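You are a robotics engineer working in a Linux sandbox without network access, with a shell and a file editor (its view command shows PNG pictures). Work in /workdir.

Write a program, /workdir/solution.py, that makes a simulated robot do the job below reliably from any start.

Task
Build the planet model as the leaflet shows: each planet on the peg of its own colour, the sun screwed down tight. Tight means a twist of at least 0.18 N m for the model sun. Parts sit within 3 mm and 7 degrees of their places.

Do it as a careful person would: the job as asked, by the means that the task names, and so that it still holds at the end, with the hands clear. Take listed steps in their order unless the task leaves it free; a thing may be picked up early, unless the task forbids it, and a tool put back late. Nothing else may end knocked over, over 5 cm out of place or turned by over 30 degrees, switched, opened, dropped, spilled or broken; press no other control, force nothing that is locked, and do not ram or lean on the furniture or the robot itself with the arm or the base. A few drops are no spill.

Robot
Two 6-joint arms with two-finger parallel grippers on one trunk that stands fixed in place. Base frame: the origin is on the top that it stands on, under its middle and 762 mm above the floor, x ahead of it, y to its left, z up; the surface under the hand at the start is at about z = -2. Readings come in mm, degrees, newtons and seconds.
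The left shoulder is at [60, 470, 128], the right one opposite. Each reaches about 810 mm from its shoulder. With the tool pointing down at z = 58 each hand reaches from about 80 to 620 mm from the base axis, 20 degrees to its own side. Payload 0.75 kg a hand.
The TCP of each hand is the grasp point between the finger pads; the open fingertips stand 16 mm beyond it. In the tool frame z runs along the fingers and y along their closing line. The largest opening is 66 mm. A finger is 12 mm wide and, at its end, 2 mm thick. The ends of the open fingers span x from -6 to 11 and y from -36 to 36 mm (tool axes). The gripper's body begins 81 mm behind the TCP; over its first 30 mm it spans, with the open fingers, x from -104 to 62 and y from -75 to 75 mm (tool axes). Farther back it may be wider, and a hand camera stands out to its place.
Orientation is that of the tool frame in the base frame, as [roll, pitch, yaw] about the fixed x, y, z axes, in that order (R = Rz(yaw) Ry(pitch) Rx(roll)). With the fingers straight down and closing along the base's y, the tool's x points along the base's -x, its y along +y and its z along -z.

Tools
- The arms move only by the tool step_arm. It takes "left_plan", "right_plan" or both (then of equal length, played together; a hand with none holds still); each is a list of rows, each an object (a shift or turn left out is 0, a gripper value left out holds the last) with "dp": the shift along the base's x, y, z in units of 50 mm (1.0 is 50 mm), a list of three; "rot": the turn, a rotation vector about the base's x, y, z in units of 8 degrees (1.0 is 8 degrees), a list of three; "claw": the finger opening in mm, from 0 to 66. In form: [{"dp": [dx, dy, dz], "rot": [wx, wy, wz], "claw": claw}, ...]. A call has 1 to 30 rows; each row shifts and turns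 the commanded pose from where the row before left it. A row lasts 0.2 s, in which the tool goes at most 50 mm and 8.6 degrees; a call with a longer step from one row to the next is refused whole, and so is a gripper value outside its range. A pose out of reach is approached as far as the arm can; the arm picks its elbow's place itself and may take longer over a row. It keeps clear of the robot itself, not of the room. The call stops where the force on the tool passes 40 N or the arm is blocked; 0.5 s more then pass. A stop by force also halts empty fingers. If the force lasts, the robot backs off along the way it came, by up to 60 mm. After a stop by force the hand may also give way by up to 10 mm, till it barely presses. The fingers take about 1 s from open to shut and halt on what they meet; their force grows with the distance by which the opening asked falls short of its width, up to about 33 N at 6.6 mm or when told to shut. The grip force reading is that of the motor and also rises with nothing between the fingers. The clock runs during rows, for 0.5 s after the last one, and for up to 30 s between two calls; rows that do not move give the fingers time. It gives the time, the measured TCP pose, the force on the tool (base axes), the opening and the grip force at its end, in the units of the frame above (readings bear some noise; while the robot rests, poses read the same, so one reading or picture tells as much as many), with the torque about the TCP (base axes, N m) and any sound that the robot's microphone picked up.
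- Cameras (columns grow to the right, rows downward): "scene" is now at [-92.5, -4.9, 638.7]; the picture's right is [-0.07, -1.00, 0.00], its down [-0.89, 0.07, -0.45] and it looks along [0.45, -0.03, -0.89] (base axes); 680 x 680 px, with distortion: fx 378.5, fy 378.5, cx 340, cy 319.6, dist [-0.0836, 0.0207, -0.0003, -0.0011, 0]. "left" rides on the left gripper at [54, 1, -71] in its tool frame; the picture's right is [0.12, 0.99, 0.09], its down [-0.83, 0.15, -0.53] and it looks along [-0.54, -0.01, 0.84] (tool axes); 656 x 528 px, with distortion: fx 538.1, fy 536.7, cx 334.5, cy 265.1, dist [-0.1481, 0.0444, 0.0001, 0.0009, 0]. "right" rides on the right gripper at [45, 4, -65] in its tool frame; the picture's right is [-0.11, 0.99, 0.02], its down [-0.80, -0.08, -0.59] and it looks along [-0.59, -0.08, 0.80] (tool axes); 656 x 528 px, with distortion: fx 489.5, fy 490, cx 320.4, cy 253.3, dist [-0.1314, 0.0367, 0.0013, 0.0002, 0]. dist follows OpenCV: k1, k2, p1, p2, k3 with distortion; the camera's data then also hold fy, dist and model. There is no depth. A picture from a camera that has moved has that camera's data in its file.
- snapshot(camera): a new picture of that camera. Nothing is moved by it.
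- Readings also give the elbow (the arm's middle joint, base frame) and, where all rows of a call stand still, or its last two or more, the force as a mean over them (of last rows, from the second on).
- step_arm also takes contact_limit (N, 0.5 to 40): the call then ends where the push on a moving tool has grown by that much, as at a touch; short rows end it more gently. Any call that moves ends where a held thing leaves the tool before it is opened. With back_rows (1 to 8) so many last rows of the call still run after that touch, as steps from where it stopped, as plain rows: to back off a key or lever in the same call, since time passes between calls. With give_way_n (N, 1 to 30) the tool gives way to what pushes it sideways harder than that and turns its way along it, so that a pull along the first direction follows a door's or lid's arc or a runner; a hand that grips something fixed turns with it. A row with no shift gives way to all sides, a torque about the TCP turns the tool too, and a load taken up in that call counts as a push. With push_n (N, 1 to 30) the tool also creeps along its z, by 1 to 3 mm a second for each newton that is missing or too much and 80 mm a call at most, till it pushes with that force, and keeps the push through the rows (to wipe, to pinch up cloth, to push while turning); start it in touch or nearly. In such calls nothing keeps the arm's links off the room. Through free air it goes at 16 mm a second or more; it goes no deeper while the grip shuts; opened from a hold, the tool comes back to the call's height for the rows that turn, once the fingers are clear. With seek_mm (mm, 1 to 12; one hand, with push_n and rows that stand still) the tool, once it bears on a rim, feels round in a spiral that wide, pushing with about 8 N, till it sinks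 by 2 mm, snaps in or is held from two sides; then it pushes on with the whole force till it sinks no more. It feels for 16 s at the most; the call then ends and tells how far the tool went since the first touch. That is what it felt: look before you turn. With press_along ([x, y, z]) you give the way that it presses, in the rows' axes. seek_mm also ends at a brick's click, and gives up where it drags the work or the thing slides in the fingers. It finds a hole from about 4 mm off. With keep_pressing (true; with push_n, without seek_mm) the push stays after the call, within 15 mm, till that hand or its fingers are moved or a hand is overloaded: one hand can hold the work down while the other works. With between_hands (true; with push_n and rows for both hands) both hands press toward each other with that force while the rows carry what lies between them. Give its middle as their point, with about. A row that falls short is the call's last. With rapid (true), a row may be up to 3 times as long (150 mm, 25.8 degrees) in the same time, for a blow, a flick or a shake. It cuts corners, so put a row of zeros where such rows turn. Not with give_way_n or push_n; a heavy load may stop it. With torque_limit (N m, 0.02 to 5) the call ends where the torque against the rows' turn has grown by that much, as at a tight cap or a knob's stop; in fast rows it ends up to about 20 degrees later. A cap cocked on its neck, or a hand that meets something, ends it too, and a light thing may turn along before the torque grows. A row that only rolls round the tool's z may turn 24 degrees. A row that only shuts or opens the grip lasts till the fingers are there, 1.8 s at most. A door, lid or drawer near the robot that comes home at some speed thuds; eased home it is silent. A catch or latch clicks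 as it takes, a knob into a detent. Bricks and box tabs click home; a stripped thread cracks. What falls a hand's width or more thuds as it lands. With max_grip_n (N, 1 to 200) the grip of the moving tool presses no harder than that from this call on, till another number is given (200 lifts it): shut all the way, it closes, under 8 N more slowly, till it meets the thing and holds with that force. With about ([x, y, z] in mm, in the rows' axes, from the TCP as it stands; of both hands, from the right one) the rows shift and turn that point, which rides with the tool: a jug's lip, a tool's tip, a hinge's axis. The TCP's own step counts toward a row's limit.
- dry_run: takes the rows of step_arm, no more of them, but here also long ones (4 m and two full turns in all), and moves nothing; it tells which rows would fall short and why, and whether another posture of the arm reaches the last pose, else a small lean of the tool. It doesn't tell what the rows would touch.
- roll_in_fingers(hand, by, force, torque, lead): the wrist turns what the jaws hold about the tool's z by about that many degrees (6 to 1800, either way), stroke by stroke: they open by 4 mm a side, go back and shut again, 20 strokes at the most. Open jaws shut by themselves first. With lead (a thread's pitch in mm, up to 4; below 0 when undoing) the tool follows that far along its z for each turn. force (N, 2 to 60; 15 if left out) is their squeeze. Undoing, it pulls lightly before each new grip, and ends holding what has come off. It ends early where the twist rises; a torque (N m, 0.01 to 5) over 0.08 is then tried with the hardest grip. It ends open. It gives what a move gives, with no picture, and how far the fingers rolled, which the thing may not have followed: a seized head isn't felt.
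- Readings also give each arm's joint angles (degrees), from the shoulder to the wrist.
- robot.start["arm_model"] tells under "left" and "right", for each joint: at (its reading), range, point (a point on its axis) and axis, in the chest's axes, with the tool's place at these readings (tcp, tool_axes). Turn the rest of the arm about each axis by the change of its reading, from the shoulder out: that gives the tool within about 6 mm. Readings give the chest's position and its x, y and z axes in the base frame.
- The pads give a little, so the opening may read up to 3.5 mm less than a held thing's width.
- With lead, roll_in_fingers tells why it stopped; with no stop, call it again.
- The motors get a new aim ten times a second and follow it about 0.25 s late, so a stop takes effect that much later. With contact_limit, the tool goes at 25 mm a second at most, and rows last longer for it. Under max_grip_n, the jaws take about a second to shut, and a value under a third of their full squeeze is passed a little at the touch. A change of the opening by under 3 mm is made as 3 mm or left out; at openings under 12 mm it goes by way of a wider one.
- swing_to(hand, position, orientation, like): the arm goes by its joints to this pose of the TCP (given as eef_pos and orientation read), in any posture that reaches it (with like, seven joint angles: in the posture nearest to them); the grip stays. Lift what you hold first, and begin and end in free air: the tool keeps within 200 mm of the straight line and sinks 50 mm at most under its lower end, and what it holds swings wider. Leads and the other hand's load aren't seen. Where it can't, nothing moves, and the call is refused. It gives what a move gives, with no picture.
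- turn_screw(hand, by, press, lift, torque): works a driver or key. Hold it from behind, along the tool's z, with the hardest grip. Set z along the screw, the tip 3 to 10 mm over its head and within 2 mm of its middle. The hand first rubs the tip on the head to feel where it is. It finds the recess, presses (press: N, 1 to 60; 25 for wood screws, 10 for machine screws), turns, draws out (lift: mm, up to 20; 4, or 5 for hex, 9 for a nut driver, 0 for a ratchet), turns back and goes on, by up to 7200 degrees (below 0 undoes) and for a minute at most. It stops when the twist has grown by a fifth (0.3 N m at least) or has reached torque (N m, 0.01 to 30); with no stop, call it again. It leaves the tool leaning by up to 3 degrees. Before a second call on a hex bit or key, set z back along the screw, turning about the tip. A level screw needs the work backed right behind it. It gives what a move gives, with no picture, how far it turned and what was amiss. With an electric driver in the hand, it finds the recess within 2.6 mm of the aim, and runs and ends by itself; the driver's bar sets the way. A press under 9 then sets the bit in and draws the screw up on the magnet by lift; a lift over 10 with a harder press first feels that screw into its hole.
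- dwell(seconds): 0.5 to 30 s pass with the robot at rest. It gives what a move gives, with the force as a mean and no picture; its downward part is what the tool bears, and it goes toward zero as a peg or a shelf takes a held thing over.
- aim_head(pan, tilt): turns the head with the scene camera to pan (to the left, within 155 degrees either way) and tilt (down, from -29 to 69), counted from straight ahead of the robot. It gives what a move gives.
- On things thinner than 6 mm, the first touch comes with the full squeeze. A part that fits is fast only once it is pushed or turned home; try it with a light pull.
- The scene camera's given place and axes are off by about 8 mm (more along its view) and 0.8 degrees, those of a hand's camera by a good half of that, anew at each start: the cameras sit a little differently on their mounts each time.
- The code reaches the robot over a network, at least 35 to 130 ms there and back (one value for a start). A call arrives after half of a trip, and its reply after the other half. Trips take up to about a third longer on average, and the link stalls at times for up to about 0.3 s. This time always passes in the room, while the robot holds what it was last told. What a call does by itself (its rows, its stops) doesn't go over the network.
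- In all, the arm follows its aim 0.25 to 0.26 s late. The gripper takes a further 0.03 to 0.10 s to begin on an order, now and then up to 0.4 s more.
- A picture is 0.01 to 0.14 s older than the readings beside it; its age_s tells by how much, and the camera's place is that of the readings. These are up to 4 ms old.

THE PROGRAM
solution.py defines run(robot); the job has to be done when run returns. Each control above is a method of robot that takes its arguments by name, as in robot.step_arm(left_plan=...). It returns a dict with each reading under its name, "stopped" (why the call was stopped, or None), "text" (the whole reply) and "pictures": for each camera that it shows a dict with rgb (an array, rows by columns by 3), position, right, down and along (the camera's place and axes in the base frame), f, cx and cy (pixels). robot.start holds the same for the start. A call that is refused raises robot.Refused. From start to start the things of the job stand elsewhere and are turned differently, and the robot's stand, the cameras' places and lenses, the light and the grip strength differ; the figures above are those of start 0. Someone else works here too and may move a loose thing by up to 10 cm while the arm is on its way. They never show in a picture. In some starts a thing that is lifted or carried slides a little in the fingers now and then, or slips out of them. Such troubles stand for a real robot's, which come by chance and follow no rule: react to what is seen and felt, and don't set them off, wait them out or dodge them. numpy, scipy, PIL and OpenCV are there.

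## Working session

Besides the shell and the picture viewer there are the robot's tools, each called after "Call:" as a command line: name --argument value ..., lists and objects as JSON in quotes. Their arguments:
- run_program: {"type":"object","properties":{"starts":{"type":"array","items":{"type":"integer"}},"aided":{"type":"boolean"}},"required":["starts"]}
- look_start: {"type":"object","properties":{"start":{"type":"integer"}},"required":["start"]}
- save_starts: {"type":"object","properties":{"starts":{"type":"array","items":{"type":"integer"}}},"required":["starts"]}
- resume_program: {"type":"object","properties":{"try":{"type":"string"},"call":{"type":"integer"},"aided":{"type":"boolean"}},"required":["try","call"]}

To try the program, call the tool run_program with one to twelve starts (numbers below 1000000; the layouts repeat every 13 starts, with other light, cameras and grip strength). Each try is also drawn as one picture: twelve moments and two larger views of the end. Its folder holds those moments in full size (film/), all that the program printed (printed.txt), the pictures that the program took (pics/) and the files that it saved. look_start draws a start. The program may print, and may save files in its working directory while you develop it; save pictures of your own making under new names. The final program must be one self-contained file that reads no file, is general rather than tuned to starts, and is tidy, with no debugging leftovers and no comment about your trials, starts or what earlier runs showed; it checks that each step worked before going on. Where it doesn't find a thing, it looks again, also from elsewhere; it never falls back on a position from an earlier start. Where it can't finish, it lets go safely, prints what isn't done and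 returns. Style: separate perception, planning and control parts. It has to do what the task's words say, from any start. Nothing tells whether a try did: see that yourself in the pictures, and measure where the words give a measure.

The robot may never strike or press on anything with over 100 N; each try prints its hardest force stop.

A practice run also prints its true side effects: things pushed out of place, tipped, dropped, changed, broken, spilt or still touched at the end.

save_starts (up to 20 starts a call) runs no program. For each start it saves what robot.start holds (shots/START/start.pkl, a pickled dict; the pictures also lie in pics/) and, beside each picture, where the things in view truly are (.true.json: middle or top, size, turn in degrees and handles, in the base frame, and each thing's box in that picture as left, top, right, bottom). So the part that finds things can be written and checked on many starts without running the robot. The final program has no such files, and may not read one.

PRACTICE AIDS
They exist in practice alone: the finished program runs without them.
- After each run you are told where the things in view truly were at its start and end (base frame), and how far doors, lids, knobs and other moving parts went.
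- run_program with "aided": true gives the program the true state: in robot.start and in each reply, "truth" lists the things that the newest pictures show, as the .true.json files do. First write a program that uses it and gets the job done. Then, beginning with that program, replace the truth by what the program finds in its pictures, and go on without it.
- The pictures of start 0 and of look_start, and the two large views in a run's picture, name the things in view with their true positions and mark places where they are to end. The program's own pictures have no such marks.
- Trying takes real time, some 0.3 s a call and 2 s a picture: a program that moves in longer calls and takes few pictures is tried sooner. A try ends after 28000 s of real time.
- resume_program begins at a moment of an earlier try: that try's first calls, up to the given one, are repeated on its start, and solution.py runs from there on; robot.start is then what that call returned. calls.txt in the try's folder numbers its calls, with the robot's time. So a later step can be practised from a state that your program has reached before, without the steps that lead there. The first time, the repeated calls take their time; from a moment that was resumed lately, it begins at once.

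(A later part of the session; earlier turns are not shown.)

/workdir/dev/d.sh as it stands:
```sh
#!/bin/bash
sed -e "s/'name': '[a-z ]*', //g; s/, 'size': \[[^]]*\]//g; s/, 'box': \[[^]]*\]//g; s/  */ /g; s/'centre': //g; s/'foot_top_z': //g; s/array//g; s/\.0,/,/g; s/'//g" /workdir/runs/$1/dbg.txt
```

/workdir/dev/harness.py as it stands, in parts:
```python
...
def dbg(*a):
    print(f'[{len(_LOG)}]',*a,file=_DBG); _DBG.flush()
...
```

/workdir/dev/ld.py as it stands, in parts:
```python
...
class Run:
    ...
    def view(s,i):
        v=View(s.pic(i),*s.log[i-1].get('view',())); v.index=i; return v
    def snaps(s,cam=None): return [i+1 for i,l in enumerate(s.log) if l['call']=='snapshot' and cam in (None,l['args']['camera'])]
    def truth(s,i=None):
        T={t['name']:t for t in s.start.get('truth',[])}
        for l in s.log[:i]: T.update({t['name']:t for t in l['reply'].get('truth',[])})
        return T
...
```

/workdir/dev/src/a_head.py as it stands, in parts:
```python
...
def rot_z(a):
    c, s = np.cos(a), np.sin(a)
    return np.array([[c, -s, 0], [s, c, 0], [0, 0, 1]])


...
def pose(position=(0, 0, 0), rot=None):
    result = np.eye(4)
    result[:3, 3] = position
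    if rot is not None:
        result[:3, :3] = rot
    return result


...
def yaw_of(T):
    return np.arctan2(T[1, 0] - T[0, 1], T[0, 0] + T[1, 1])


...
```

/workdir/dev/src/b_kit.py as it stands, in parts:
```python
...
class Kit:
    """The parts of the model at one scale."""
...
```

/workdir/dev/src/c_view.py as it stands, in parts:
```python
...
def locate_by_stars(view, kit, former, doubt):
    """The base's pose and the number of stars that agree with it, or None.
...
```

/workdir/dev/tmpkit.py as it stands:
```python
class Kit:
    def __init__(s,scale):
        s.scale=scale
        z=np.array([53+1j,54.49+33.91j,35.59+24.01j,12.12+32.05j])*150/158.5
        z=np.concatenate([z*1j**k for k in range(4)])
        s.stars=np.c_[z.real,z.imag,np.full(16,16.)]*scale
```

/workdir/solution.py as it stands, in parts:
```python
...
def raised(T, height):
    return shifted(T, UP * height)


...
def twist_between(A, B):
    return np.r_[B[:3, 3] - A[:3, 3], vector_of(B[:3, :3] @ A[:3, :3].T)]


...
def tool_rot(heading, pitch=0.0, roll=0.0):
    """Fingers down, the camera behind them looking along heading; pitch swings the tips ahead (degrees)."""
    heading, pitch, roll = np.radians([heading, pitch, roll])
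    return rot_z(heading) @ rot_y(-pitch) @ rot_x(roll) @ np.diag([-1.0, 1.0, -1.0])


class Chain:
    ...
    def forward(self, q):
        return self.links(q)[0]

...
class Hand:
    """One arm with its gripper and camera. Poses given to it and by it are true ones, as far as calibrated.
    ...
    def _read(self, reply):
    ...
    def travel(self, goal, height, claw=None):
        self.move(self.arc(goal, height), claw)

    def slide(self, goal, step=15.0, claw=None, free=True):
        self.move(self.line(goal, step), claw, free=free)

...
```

```bash
cd /workdir; dev/d.sh 011_start32 | grep -E "calib left|fit loose white|gripped" | head -5 | cut -c1-220; cat > /tmp/t.py <<'EOF'
exec(open('/workdir/dev/ld.py').read())
r=Run('011_start32'); kit=Kit(0.985)
for i in r.snaps('left')[:16]:
    v=r.view(i); t=r.truth(i)['star base']; f=locate_by_stars(v,kit,pose([0,0,-3],rot_z(np.radians(t['yaw']))),(50,1))
    print(i,t['centre'],t['yaw'],f and f'{f[0][:3,3]} {np.degrees(f[0][:2,2])} {np.degrees(yaw_of(f[0])).round(1)} {f[1]}',np.delete(r.log[i-2]['reply']['left_joint angles'],2))
EOF
python3 /tmp/t.py; dev/d.sh 011_start16 | sed -n '/===== mercury/,/===== earth/p' | cut -c1-170
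```

```text
[77] calib left 8 [239.34 -39.08 48.78] yaw -135.5 tilt [0. 0.] 0.9860012048155714 0.9859154929577465 [ 0.03 -3.25 -0.8 -2.59 0.01 -0.22 -0.04 -0.15 -0.03 -0.08] {[231, -38, 42.0], yaw: -135, tilt: 5, [-7, 91.0]}
[83] fit loose white [ 0.26 8.98 -1.54 1.99 -1.3 0.39] 0.51 214 [0.22 0.84 1.18 0.36 0.65 0.12]
[85] fit loose white [-0.14 -0.09 -2.58 -0.6 -0.27 0.31] 0.47 214 [0.15 0.62 0.78 0.27 0.52 0.08]
[88] gripped 0.0 22.8 23.664028915573713 [-0.97 -0.84 -0.28]
[110] gripped 0.0 22.7 23.664028915573713 [ 0.57 1.48 -1.64]
35 [231.0, -38.0, 42.0] -135.0 [219.08 -27.44   7.61] [ 3.82 -3.59] -134.7 15 [73.2  3.9 97.5 -0.4 73.7  1.3]
37 [231.0, -38.0, 42.0] -135.0 [223.09 -30.95  14.9 ] [ 3.97 -3.26] -135.0 15 [ 64.   27.   69.1   0.1  84.  -73. ]
39 [231.0, -38.0, 42.0] -135.0 [219.12 -30.02   9.93] [ 3.85 -3.66] -135.7 15 [ 73.   38.7  46.8  -7.6 107.7 -30.9]
41 [231.0, -38.0, 42.0] -135.0 [218.79 -21.6   -0.55] [ 3.74 -4.44] -134.7 15 [ 87.1  20.4  81.8 -18.8  83.7  17.9]
43 [231.0, -38.0, 42.0] -135.0 [218.89 -28.51   4.44] [ 3.54 -4.28] -135.0 14 [80.9 28.7 67.7  0.  83.9 73.9]
45 [231.0, -38.0, 42.0] -135.0 [219.75 -32.04  10.48] [ 3.51 -3.71] -135.5 15 [ 72.4  38.6  49.    7.6 105.4  31.7]
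47 [231.0, -38.0, 42.0] -135.0 [224.56 -33.61  17.94] [ 3.61 -2.86] -134.5 15 [ 58.8  19.8  81.6  19.3  83.6 -16.5]
49 [231.0, -38.0, 42.0] -135.0 [225.42 -23.42   5.28] [ 3.83 -3.68] -134.0 15 [ 73.6  -8.5 119.6  -0.8  49.1   2. ]
51 [231.0, -38.0, 42.0] -135.0 [218.74 -27.87   7.69] [ 3.87 -3.53] -134.6 15 [72.9  3.1 97.9  0.  74.1  1.2]
53 [231.0, -38.0, 42.0] -135.0 [223.14 -30.96  14.72] [ 3.96 -3.27] -135.0 15 [ 64.   27.3  68.7   0.   84.2 -73.1]
55 [231.0, -38.0, 42.0] -135.0 [218.84 -30.06  10.18] [ 3.92 -3.66] -135.7 15 [ 72.8  38.2  47.7  -7.4 107.  -30.8]
57 [231.0, -38.0, 42.0] -135.0 [218.69 -21.65  -0.69] [ 3.78 -4.41] -134.7 15 [ 87.4  20.3  82.  -19.2  83.5  18.1]
59 [231.0, -38.0, 42.0] -135.0 [219.22 -28.6    4.64] [ 3.51 -4.25] -135.0 14 [80.8 28.4 68.   0.1 83.9 73.4]
61 [231.0, -38.0, 42.0] -135.0 [219.55 -32.3   10.5 ] [ 3.49 -3.66] -135.6 15 [ 72.3  38.8  48.6   7.7 105.6  31.5]
63 [231.0, -38.0, 42.0] -135.0 [224.29 -33.74  18.24] [ 3.55 -2.8 ] -134.6 15 [ 58.9  20.   81.3  19.4  83.8 -16.6]
65 [231.0, -38.0, 42.0] -135.0 [225.33 -23.42   5.27] [ 3.83 -3.7 ] -134.1 15 [ 73.5  -8.5 119.5  -0.5  49.3   1.9]
[170] ===== mercury 382.7
[170] plan mercury [ 1.7 135. 30. 28. 1.1 0.6]
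[172] fit loose mercury [ 5.98 2.32 1.87 0.06 -0.09 -0. ] 0.96 135 [0.3 0.38 0.47 0.27 0.26 0.3 ]
[174] fit loose mercury [ 0.36 -0.79 0.33 0.13 -0.05 0. ] 0.96 127 [0.18 0.21 0.21 0.25 0.24 0.3 ]
[174] at [ 289.34 -259.47 25.65] yaw -111.0 tilt [-0.14 -0.19] {[283, -261, 18.0], yaw: -111, tilt: 0, [4, 32.0]}
[175] settle [-0.23 0.55 0.6 ]
[176] settle [-0.12 0.24 0.15]
[177] gripped 14.7 32.8 17.129163698838667 [-0.86 -0.46 -1.7 ]
[179] fit held mercury [-0.42 -0.92 -0.17 2.06 -0.47 -0.02] 0.91 53 [0.38 0.39 0.21 0.97 0.97 2.98]
[179] held [ 4.03 -0.05 1.33] [-25.87 2.15] opening 14.7 tilt 2.5 true 3
[181] model (([-20.3 , -3.05, 0.12, 0.87, -0.97, 29.53]), 5)
[181] fit held mercury [-0.17 -0.09 0.14 0.14 0.32 0. ] 0.88 50 [0.47 0.27 0.23 0.74 1.2 2.99]
[181] held [ 4.14 -0.03 1.13] [-26.06 1.87] opening 14.7 tilt 1.3 true 2
[181] fit carrier purple [ 0.26 0.61 0.11 -0.12 0.08 -1.16] 0.38 146 [0.24 0.12 0.27 0.27 0.27 0.18]
[181] where [ 3.88 13.37 41.36] [ 1.2 -0.51] 114.8 [-1.4 -2.6 0.8]
[183] model (([ 0.37, -0.14, 0.09, -0.95, -0.3 , -0.82]), 5)
[183] fit held mercury [ 0.77 0.15 -0.73 1.01 -0.02 -0.01] 0.84 55 [0.54 0.31 0.26 0.81 1.31 2.98]
[183] held [ 3.81 -0.32 2.11] [-25.6 1. ] opening 14.7 tilt 1.1 true 1
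[183] fit carrier purple [ 0.04 0.1 0.08 -0.06 0.01 -0.77] 0.25 102 [0.28 0.28 0.32 0.29 0.27 0.44]
[183] where [ 0.32 -3.6 14.43] [-0.5 -1.76] 116.4 [ 0.3 3.1 -0.4]
[183] settle [-1.95 3.05 0.14]
[184] settle [-0.51 1.04 0.95]
[185] down to 4 [ 0.75 -0.56 3.24] [ 0.06 -0.05] 116.2 [-0.3 0.4 1.5]
[186] down to 0 [ 1.08 0.43 -1.04] [ 0.06 -0.01] 116.3 [-0.1 -0.2 1.8]
[187] pressed [ 0.69 -0.14 -6.31] [ 0.02 -0.05] 116.2 [-0.2 0.6 1.9]
[188] model None
[188] fit held mercury [-0.21 0.21 0.35 -0. 0. -0. ] 1.0 24 [0.55 0.31 0.26 3.58 4.57 2.98]
[188] held [ 3.72 -0.03 1.76] [-25.6 1. ] opening 14.7 tilt 0.7 true 3
[188] fit carrier purple [ 0.06 0.04 0.07 -0.02 0.03 -0.19] 0.31 54 [0.33 0.38 0.32 0.28 0.27 0.59]
[188] where [ 0.53 0. -6.05] [-0.02 -0.05] 116.4 [-0.2 0.6 1.9]
[189] opened [ 0.37 -0.19 -6.58] [-0.3 0.13] 116.6 [0.7 0.9 0.7]
[192] model (([-0.44, -0.06, -0.14, -0.26, -0.04, -0.18]), 5)
[192] fit placed mercury [-1.38 3.05 -2.34 1.89 0.88 -0.01] 0.38 119 [0.38 0.23 0.48 0.77 1.04 1.99]
[192] RESULT mercury [ 0.18 3.38 -2.28] yaw -0.0 tilt [-0.08 -2.09] {[170, -47, 63.0], yaw: 143, tilt: 0, [49, 77.0]} {[202, -32, 39.0], yaw: 165, tilt: 0, [-1, 78.0]}
[192] ===== venus 412.1
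[192] plan venus [ 1.9 45. 150. 28. 1.1 0.8]
[194] fit loose venus [ 5.9 1.32 2.45 -0.02 -0.01 0. ] 0.92 132 [0.41 0.35 0.52 0.27 0.28 0.3 ]
[196] fit loose venus [-0.8 -0.99 0.84 -0.07 -0.12 0. ] 0.92 134 [0.19 0.16 0.21 0.26 0.27 0.3 ]
[196] at [ 289.11 -418.67 28.46] yaw -66.0 tilt [-0.14 0.09] {[284, -419, 20.0], yaw: -66, tilt: 0, [4, 36.0]}
[197] settle [-0.16 0.54 -0.38]
[198] settle [-0.29 -0.06 1.5 ]
[199] settle [ 0.33 -0.6 0.36]
[200] gripped 19.5 32.3 20.978413968240613 [ 1.16 -0.29 0.97]
[202] fit held venus [ 0.25 -0.29 -0.66 0.59 -0.07 0. ] 0.96 85 [0.15 0.12 0.1 0.38 0.47 2.98]
[202] held [5.83 0.07 3.72] [-26.59 -0.47] opening 19.5 tilt 0.4 true 1
[204] model None
[204] fit held venus [ 0.16 0.04 0.11 -0.9 0.76 -0.02] 0.97 87 [0.15 0.1 0.1 0.34 0.45 2.98]
[204] held [ 5.89 -0.04 3.57] [-26.38 -1.64] opening 19.5 tilt 2.0 true 2
[204] fit carrier purple [ 0.24 -0.2 -0.01 -0.03 0.12 0.47] 0.31 223 [0.2 0.11 0.23 0.27 0.24 0.25]
[204] where [ 10.54 -15.61 40.14] [0.98 0.59] 11.5 [-2.5 -3.3 -0.4]
[206] model None
[206] fit held venus [-0.01 -0.02 0.01 0.08 -0.09 0. ] 0.95 86 [0.15 0.12 0.1 0.36 0.44 2.98]
[206] held [ 5.88 -0.02 3.56] [-26.41 -1.52] opening 19.5 tilt 0.9 true 1
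[206] fit carrier purple [ 0.51 -0.15 -0.31 0.2 -0.09 0.9 ] 0.41 228 [0.16 0.07 0.16 0.26 0.21 0.16]
[206] where [ 0.14 -0.86 16.43] [0.1 0.01] 10.1 [3. 4.3 0.3]
[206] settle [-0.53 0.66 -1.82]
[207] down to 4 [0.26 0.18 3.75] [0.09 0.19] 9.8 [ 0.9 -0.7 1. ]
[208] down to 0 [ 1.1 -0.38 1.12] [-0.09 0.14] 9.7 [1.9 0.8 2.6]
[209] pressed [ 1.77 -0.77 -3.02] [-0.23 -0.05] 9.8 [1.3 0.7 4.3]
[210] model None
[210] fit held venus [-0.02 -0.01 -0. 0.49 -0.45 0.01] 0.86 77 [0.18 0.13 0.12 0.46 0.52 2.98]
[210] held [5.87 0. 3.56] [-26.54 -0.86] opening 19.5 tilt 0.9 true 1
[210] fit carrier purple [ 0.22 0.12 0.39 -0.06 -0.08 -0.44] 0.31 154 [0.24 0.08 0.18 0.28 0.24 0.17]
[210] where [ 1.74 -0.31 -3.44] [-0.82 -0.37] 10.3 [1.3 0.7 4.3]
[211] opened [ 3.76 -2.92 -3.89] [-0.76 -0.16] 9.8 [-0.1 -1.5 0.4]
[214] model None
[214] fit placed venus [-2.17 -3.39 -1.61 1.01 -0.55 0.01] 0.18 114 [0.45 0.3 0.69 1.21 1.79 1.99]
[214] RESULT venus [-3.51 -1.93 -1.64] yaw -0.0 tilt [-0.97 -0.64] {[147, 128, 9.0], yaw: -25, tilt: 79, [-7, 24.0]} {[202, -32, 39.0], yaw: 165, tilt: 0, [-1, 78.0]}
[214] ===== earth 443.6
```

```bash
cd /workdir; for s in 20 16 27 32; do dev/d.sh 011_start$s | grep -E "lifted|\] down \["; done; python3 - <<'EOF'
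exec(open('/workdir/dev/ld.py').read())
for s in (20,16,27):
    r=Run(f'011_start{s}'); print([(r.log[i]['reply'].get('right_force'),r.log[i]['reply'].get('right_eef_pos',[0])[-1]) for i in range(19,28) if r.log[i]['call']=='step_arm'])
EOF
cat > dev/e6.py <<'EOF'
def run(robot):
    h=Hand(robot,'right'); G=pose([230,-60,150],tool_rot(70,28))
    def go(rows,**k):
        T=h.chain.forward(h.q); q=h.q; h._read(robot.step_arm(right_plan=rows,**k)); return np.r_[twist_between(T,h.chain.forward(h.q))*[1,1,1,57.3,57.3,57.3],np.degrees(h.q-q)]
    h.travel(raised(G,20),150); h.slide(G,8)
    for name,rows,k in [('still',[{}],{}),('dz.5',[{'dp':[0,0,-.01]},{}],{}),('dz.02',[{'dp':[0,0,-.0004]},{}],{}),('rot',[{'rot':[0,0,.002]},{}],{}),('5x.1',[{'dp':[0,0,-.002]}]*5+[{}],{}),('dz.5cl',[{'dp':[0,0,-.01]},{}],dict(contact_limit=15)),('dz.5long',[{'dp':[0,0,-.01]}]+[{}]*8,{}),('dz.5gw',[{'dp':[0,0,-.01]},{}],dict(give_way_n=15))]:
        D=np.array([go(rows,**k) for i in range(10)]); dbg(name,D.mean(0)[:3],D.std(0))
    for i in range(5):
        h.travel(raised(G,70),150);h.slide(raised(G,60),8); h.slide(raised(G,50),8)
        for j in range(3): t=h.reply['t']; dbg('push',go([{}],push_n=2,press_along=[0,0,-1]),round(h.reply['t']-t,1))
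EOF
cat dev/src/*.py dev/e6.py dev/harness.py > solution.py
```

```text
[22] lifted [-2.55 -3.76 7.54 -0.03 0.02 0. ] [-0.2 -0.2 -9.4]
[25] down [-1.11 -2.03 -0.4 -0.01 0.01 0. ] [-1.5 -6.7 14.7]
[22] lifted [-1.94 -3.35 6.36 -0.03 0.01 0.01] [-0.2 1. -9.5]
[25] down [-0.66 -2.92 -0.45 -0.01 0. -0. ] [-3. -8.1 7.8]
[22] lifted [-1.78 -2.37 10.93 -0.02 0.01 0. ] [ 0.5 0.6 -9.5]
[25] down [-1.54 -4.66 -0.88 -0.02 0.01 0. ] [-3.9 -8.5 14.2]
[22] lifted [-3.12 -2.86 7.71 -0.02 0.02 -0. ] [ 0.1 0.5 -11.3]
[25] down [-0.35 -4.06 4.22 -0.01 0. 0.01] [ -3.2 -11.7 17.6]
[([-0.2, 0.6, 0.4], 49.5), ([-0.1, 0.5, 1.4], 49.2), ([-0.2, -0.2, -9.4], 56.8), ([1.9, 5.2, -9.7], 56.8), ([-1.5, -6.7, 14.7], 49.0), ([0.4, 0.4, 1.4], 46.7), ([0.4, 0.8, -1.8], 113.9)]
[([0.6, 1.7, 1.4], 52.0), ([-1.5, -2.5, 3.9], 50.8), ([-0.2, 1.0, -9.5], 57.3), ([1.9, 2.9, -8.8], 60.0), ([-3.0, -8.1, 7.8], 51.6), ([-1.5, -0.8, 0.2], 51.4), ([0.2, -0.1, -1.5], 116.3)]
[([0.9, -0.4, 0.9], 48.9), ([-1.1, -2.0, -0.1], 46.7), ([0.5, 0.6, -9.5], 57.6), ([-0.2, -4.5, -7.9], 59.3), ([-3.9, -8.5, 14.2], 45.6), ([0.1, 0.5, 0.7], 43.4), ([1.5, 0.2, -1.3], 113.0)]
```

Call:
run_program --starts '[5]' --aided true

```text
start 5: the program ran to its end; ended at 135 s after 112 calls; force stops 0; side effects: none; picture: runs/012_start5/film.png
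truly, at the start (base frame, mm): star base middle [338.0, -100.0, 31.0], turned -127.0 degrees; white orbit arm middle [256.0, 170.0, 15.0], turned -96.0 degrees; orange orbit arm middle [307.0, 174.0, 15.0], turned -96.0 degrees; pink orbit arm middle [358.0, 180.0, 15.0], turned -96.0 degrees; purple orbit arm middle [408.0, 176.0, 15.0], turned -96.0 degrees; planet mercury middle [235.0, -473.0, 11.0], turned -86.0 degrees; planet venus middle [378.0, -391.0, 13.0], turned -86.0 degrees; planet earth middle [226.0, -326.0, 13.0], turned -86.0 degrees; planet mars middle [309.0, -469.0, 12.0], turned -86.0 degrees; planet jupiter middle [304.0, -395.0, 20.0], turned -86.0 degrees; planet saturn middle [231.0, -400.0, 17.0], turned -86.0 degrees; planet uranus middle [373.0, -317.0, 16.0], turned -86.0 degrees; planet neptune middle [300.0, -322.0, 15.0], turned -86.0 degrees; planet ring middle [397.0, 77.0, 10.0], turned -96.0 degrees; model sun middle [379.0, -461.0, 30.0], turned -86.0 degrees; parts tray middle [304.0, -395.0, -1.0], turned -86.0 degrees
truly, at the end (base frame, mm): star base middle [338.0, -100.0, 31.0], turned -127.0 degrees; white orbit arm middle [256.0, 170.0, 15.0], turned -96.0 degrees; orange orbit arm middle [307.0, 174.0, 15.0], turned -96.0 degrees; pink orbit arm middle [358.0, 180.0, 15.0], turned -96.0 degrees; purple orbit arm middle [408.0, 176.0, 15.0], turned -96.0 degrees; planet mercury middle [235.0, -473.0, 11.0], turned -86.0 degrees; planet venus middle [378.0, -391.0, 13.0], turned -86.0 degrees; planet earth middle [226.0, -326.0, 13.0], turned -86.0 degrees; planet mars middle [309.0, -469.0, 12.0], turned -86.0 degrees; planet jupiter middle [304.0, -395.0, 20.0], turned -86.0 degrees; planet saturn middle [231.0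, -400.0, 17.0], turned -86.0 degrees; planet uranus middle [373.0, -317.0, 16.0], turned -86.0 degrees; planet neptune middle [300.0, -322.0, 15.0], turned -86.0 degrees; planet ring middle [397.0, 77.0, 10.0], turned -96.0 degrees; model sun middle [379.0, -461.0, 30.0], turned -86.0 degrees; wooden star middle [396.0, 530.0, -4.0], turned -37.0 degrees
```

```bash
cd /workdir; dev/d.sh 012_start5 | cut -c1-200 | head -40
```

```text
[12] still [0. 0. 0.] [0. 0. 0. 0. 0. 0. 0. 0. 0. 0. 0. 0.]
[22] dz.5 [-0.03 0.01 -0.43] [0.09 0.12 0.26 0.02 0.02 0.01 0.01 0.02 0.04 0.02 0.06 0.01]
[32] dz.02 [0. 0. 0.] [0. 0. 0. 0. 0. 0. 0. 0. 0. 0. 0. 0.]
[42] rot [ 0.01 -0.02 -0.01] [0.03 0.05 0.03 0.01 0. 0. 0.01 0. 0.01 0. 0. 0. ]
[52] 5x.1 [ 0.06 -0.05 -0.63] [0.16 0.36 0.94 0.05 0.05 0.04 0.01 0.03 0.18 0.05 0.19 0.05]
[62] dz.5cl [ 0.02 -0.05 -0.34] [0.07 0.21 0.48 0.05 0.02 0. 0. 0.02 0.08 0. 0.09 0. ]
[72] dz.5long [ 0.01 0.06 -0.49] [0.16 0.25 0.43 0.07 0.03 0.01 0.02 0.06 0.05 0. 0.09 0. ]
[82] dz.5gw [-0.01 -0.03 -0.63] [0.11 0.26 0.43 0.05 0.02 0.01 0.01 0.06 0.07 0. 0.11 0. ]
[86] push [ 0. -0.17 -1.23 -0. -0. -0.01 -0.01 0.01 0.22 -0. -0.23 -0. ] 0.8
[87] push [-0.18 -0.19 -0.65 0.03 -0.01 0. 0.01 -0.04 0.18 0. -0.18 0. ] 0.8
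[88] push [ 0.08 -0.2 -1.09 -0.01 -0.01 -0.02 -0.02 0.01 0.2 -0.01 -0.21 -0.01] 0.8
[92] push [-0.33 0.07 -0.91 0.05 0.07 0.01 0.01 0.01 0.18 0.09 -0.21 -0.02] 0.8
[93] push [ 0. -0.26 -0.86 -0.05 0.01 -0.01 -0.01 0.01 0.14 -0. -0.1 -0. ] 0.8
[94] push [-0.1 -0.04 -0.82 0.03 -0.01 0. 0.01 -0. 0.17 0. -0.2 0. ] 0.7
[98] push [ 0.26 0.36 -1.34 0.04 -0.03 -0.01 -0.01 0.1 0.16 -0. -0.3 -0.01] 0.8
[99] push [ 0.04 0.17 -0.51 -0.01 0.01 0. 0. 0.06 0.03 0. -0.07 0. ] 0.8
[100] push [ 0.07 -0.13 -1.36 -0.03 0. -0.01 -0.01 0.04 0.21 -0. -0.22 -0.01] 0.8
[104] push [ 0.38 0.5 -2.04 -0.08 0.02 -0.02 -0.01 0.22 0.1 -0.01 -0.24 -0.01] 0.8
[105] push [ 0.9 -0.8 -0.6 -0.21 -0.26 -0.09 0. -0.01 0.09 -0.42 -0. 0.19] 0.8
[106] push [ 0.05 0.55 -1.24 -0.04 0.02 0.01 0.02 0.17 0.03 0. -0.15 0. ] 0.8
[110] push [ 0.47 0.08 -1.34 -0.11 -0.09 -0.13 0.03 0.12 0.09 -0.23 -0.15 0.22] 0.7
[111] push [-0.07 -0.21 -1.32 -0.04 0.02 -0. -0. 0.03 0.21 -0. -0.19 -0. ] 0.8
[112] push [-0.08 -0.08 -1.11 0.03 -0.01 -0. 0.01 0. 0.23 0. -0.27 0. ] 0.8
```

```bash
cd /workdir; cat > dev/e6.py <<'EOF'
def run(robot):
    h=Hand(robot,'right'); G=pose([230,-100,200],tool_rot(70,28))
    def go(rows,**k):
        T=h.chain.forward(h.q); q=h.q; h._read(robot.step_arm(right_plan=rows,**k)); return np.r_[twist_between(T,h.chain.forward(h.q))*[1,1,1,57.3,57.3,57.3],np.degrees(h.q-q)]
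    def dz(d,n=1): return [{'dp':[0,0,-d/50]}]*n+[{}]
    def ry(a,n=1): return [{'rot':list(G[:3,1]*a/8)}]*n+[{}]
    for name,rows,k in [('dz1',dz(1),{}),('dz2',dz(2),{}),('dz4',dz(4),{}),('dz8',dz(8),{}),('dz.5x12',dz(.5,12),{}),('dz1x6',dz(1,6),{}),('dz4cl',dz(4),dict(contact_limit=15)),('ry.1',ry(.1),{}),('ry.3',ry(.3),{}),('ry1',ry(1),{}),('ry.1x10',ry(.1,10),{})]:
        h.travel(raised(G,20),150); h.slide(G,8); go(dz(3)); go(rows)
        D=np.array([go(rows,**k) for i in range(9)]); dbg(name,D.mean(0)[:3],D.std(0),D[:,-1])
EOF
cat dev/src/*.py dev/e6.py dev/harness.py > solution.py
```

```text
(no output)
```

Call:
run_program --starts '[5]' --aided true

```text
start 5: the program ran to its end; ended at 208 s after 143 calls; force stops 0; side effects: none; picture: runs/013_start5/film.png
truly, at the start (base frame, mm): star base middle [338.0, -100.0, 31.0], turned -127.0 degrees; white orbit arm middle [256.0, 170.0, 15.0], turned -96.0 degrees; orange orbit arm middle [307.0, 174.0, 15.0], turned -96.0 degrees; pink orbit arm middle [358.0, 180.0, 15.0], turned -96.0 degrees; purple orbit arm middle [408.0, 176.0, 15.0], turned -96.0 degrees; planet mercury middle [235.0, -473.0, 11.0], turned -86.0 degrees; planet venus middle [378.0, -391.0, 13.0], turned -86.0 degrees; planet earth middle [226.0, -326.0, 13.0], turned -86.0 degrees; planet mars middle [309.0, -469.0, 12.0], turned -86.0 degrees; planet jupiter middle [304.0, -395.0, 20.0], turned -86.0 degrees; planet saturn middle [231.0, -400.0, 17.0], turned -86.0 degrees; planet uranus middle [373.0, -317.0, 16.0], turned -86.0 degrees; planet neptune middle [300.0, -322.0, 15.0], turned -86.0 degrees; planet ring middle [397.0, 77.0, 10.0], turned -96.0 degrees; model sun middle [379.0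, -461.0, 30.0], turned -86.0 degrees; parts tray middle [304.0, -395.0, -1.0], turned -86.0 degrees
truly, at the end (base frame, mm): star base middle [338.0, -100.0, 31.0], turned -127.0 degrees; white orbit arm middle [256.0, 170.0, 15.0], turned -96.0 degrees; orange orbit arm middle [307.0, 174.0, 15.0], turned -96.0 degrees; pink orbit arm middle [358.0, 180.0, 15.0], turned -96.0 degrees; purple orbit arm middle [408.0, 176.0, 15.0], turned -96.0 degrees; planet mercury middle [235.0, -473.0, 11.0], turned -86.0 degrees; planet venus middle [378.0, -391.0, 13.0], turned -86.0 degrees; planet earth middle [226.0, -326.0, 13.0], turned -86.0 degrees; planet mars middle [309.0, -469.0, 12.0], turned -86.0 degrees; planet jupiter middle [304.0, -395.0, 20.0], turned -86.0 degrees; planet saturn middle [231.0, -400.0, 17.0], turned -86.0 degrees; planet uranus middle [373.0, -317.0, 16.0], turned -86.0 degrees; planet neptune middle [300.0, -322.0, 15.0], turned -86.0 degrees; planet ring middle [397.0, 77.0, 10.0], turned -96.0 degrees; model sun middle [379.0, -461.0, 30.0], turned -86.0 degrees; wooden star middle [396.0, 530.0, -4.0], turned -37.0 degrees
```

```bash
cd /workdir; dev/d.sh 013_start5 | cut -c1-200 | head -40
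```

```text
[13] dz1 [ 0.01 0.02 -1.03] [0.17 0.13 0.4 0.04 0.02 0.02 0.01 0.05 0.06 0.01 0.08 0.02] [-0. -0. -0.01 0. -0.07 -0. -0.01 -0. -0. ]
[26] dz2 [ 0.01 -0.04 -2.03] [0.19 0.36 0.44 0.05 0.03 0.03 0.02 0.05 0.09 0.02 0.06 0.03] [-0.08 -0.03 -0.01 -0.08 -0. -0.03 -0.08 -0.01 -0.08]
[39] dz4 [-0.09 0.05 -3.85] [0.29 0.19 0.75 0.09 0.05 0.12 0.02 0.12 0.05 0.09 0.09 0.16] [-0.01 -0.01 -0.08 0.03 -0.53 -0.16 -0.03 -0.11 -0.07]
[52] dz8 [-0.05 -0.13 -7.47] [0.26 0.17 1.04 0.13 0.07 0.07 0.03 0.23 0.1 0.05 0.06 0.07] [-0.09 -0.11 -0.17 -0.3 -0.13 -0.25 -0.24 -0.12 -0.09]
[65] dz.5x12 [-0.01 -0.05 -5.44] [0.22 0.29 1.09 0.12 0.07 0.02 0.02 0.17 0.13 0.03 0.09 0.03] [-0.11 -0.1 -0.11 -0.08 -0.11 -0.11 -0.11 -0.19 -0.11]
[78] dz1x6 [-0.05 -0.16 -5.37] [0.31 0.55 0.82 0.12 0.07 0.05 0.02 0.18 0.12 0.04 0.05 0.07] [-0.08 -0.11 -0. -0.01 -0.11 -0.1 -0.27 -0.11 -0.11]
[91] dz4cl [-0.02 -0.01 -3.34] [0.23 0.29 0.81 0.11 0.06 0.03 0.01 0.12 0.07 0.04 0.07 0.05] [-0.09 -0.01 -0.1 -0.2 -0.08 -0.1 -0.11 -0.08 -0.1 ]
[104] ry.1 [-0.02 -0.04 -0.02] [0.07 0.11 0.06 0.03 0.01 0.01 0. 0. 0. 0. 0.03 0.01] [ 0. 0. 0. 0. -0.03 0. 0. 0. 0. ]
[117] ry.3 [ 0.06 -0.27 0.29] [0.47 0.61 1.23 0.22 0.13 0.04 0.02 0.11 0.26 0.18 0.31 0.1 ] [ 0.01 0.22 0. 0. 0.01 -0. -0.02 -0. 0.28]
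[130] ry1 [ 0.1 -0.08 0.47] [0.38 0.5 0.95 0.12 0.22 0.07 0.08 0.18 0.1 0.22 0.16 0.17] [ 0.11 0.01 0.08 -0. 0.19 0.1 0.06 0.57 0.32]
[143] ry.1x10 [-0.02 -0.17 0.31] [0.62 0.64 0.68 0.21 0.17 0.09 0.07 0.22 0.27 0.19 0.32 0.12] [ 0.07 0. -0. 0.14 0.06 0.12 0. 0.39 -0.01]
```

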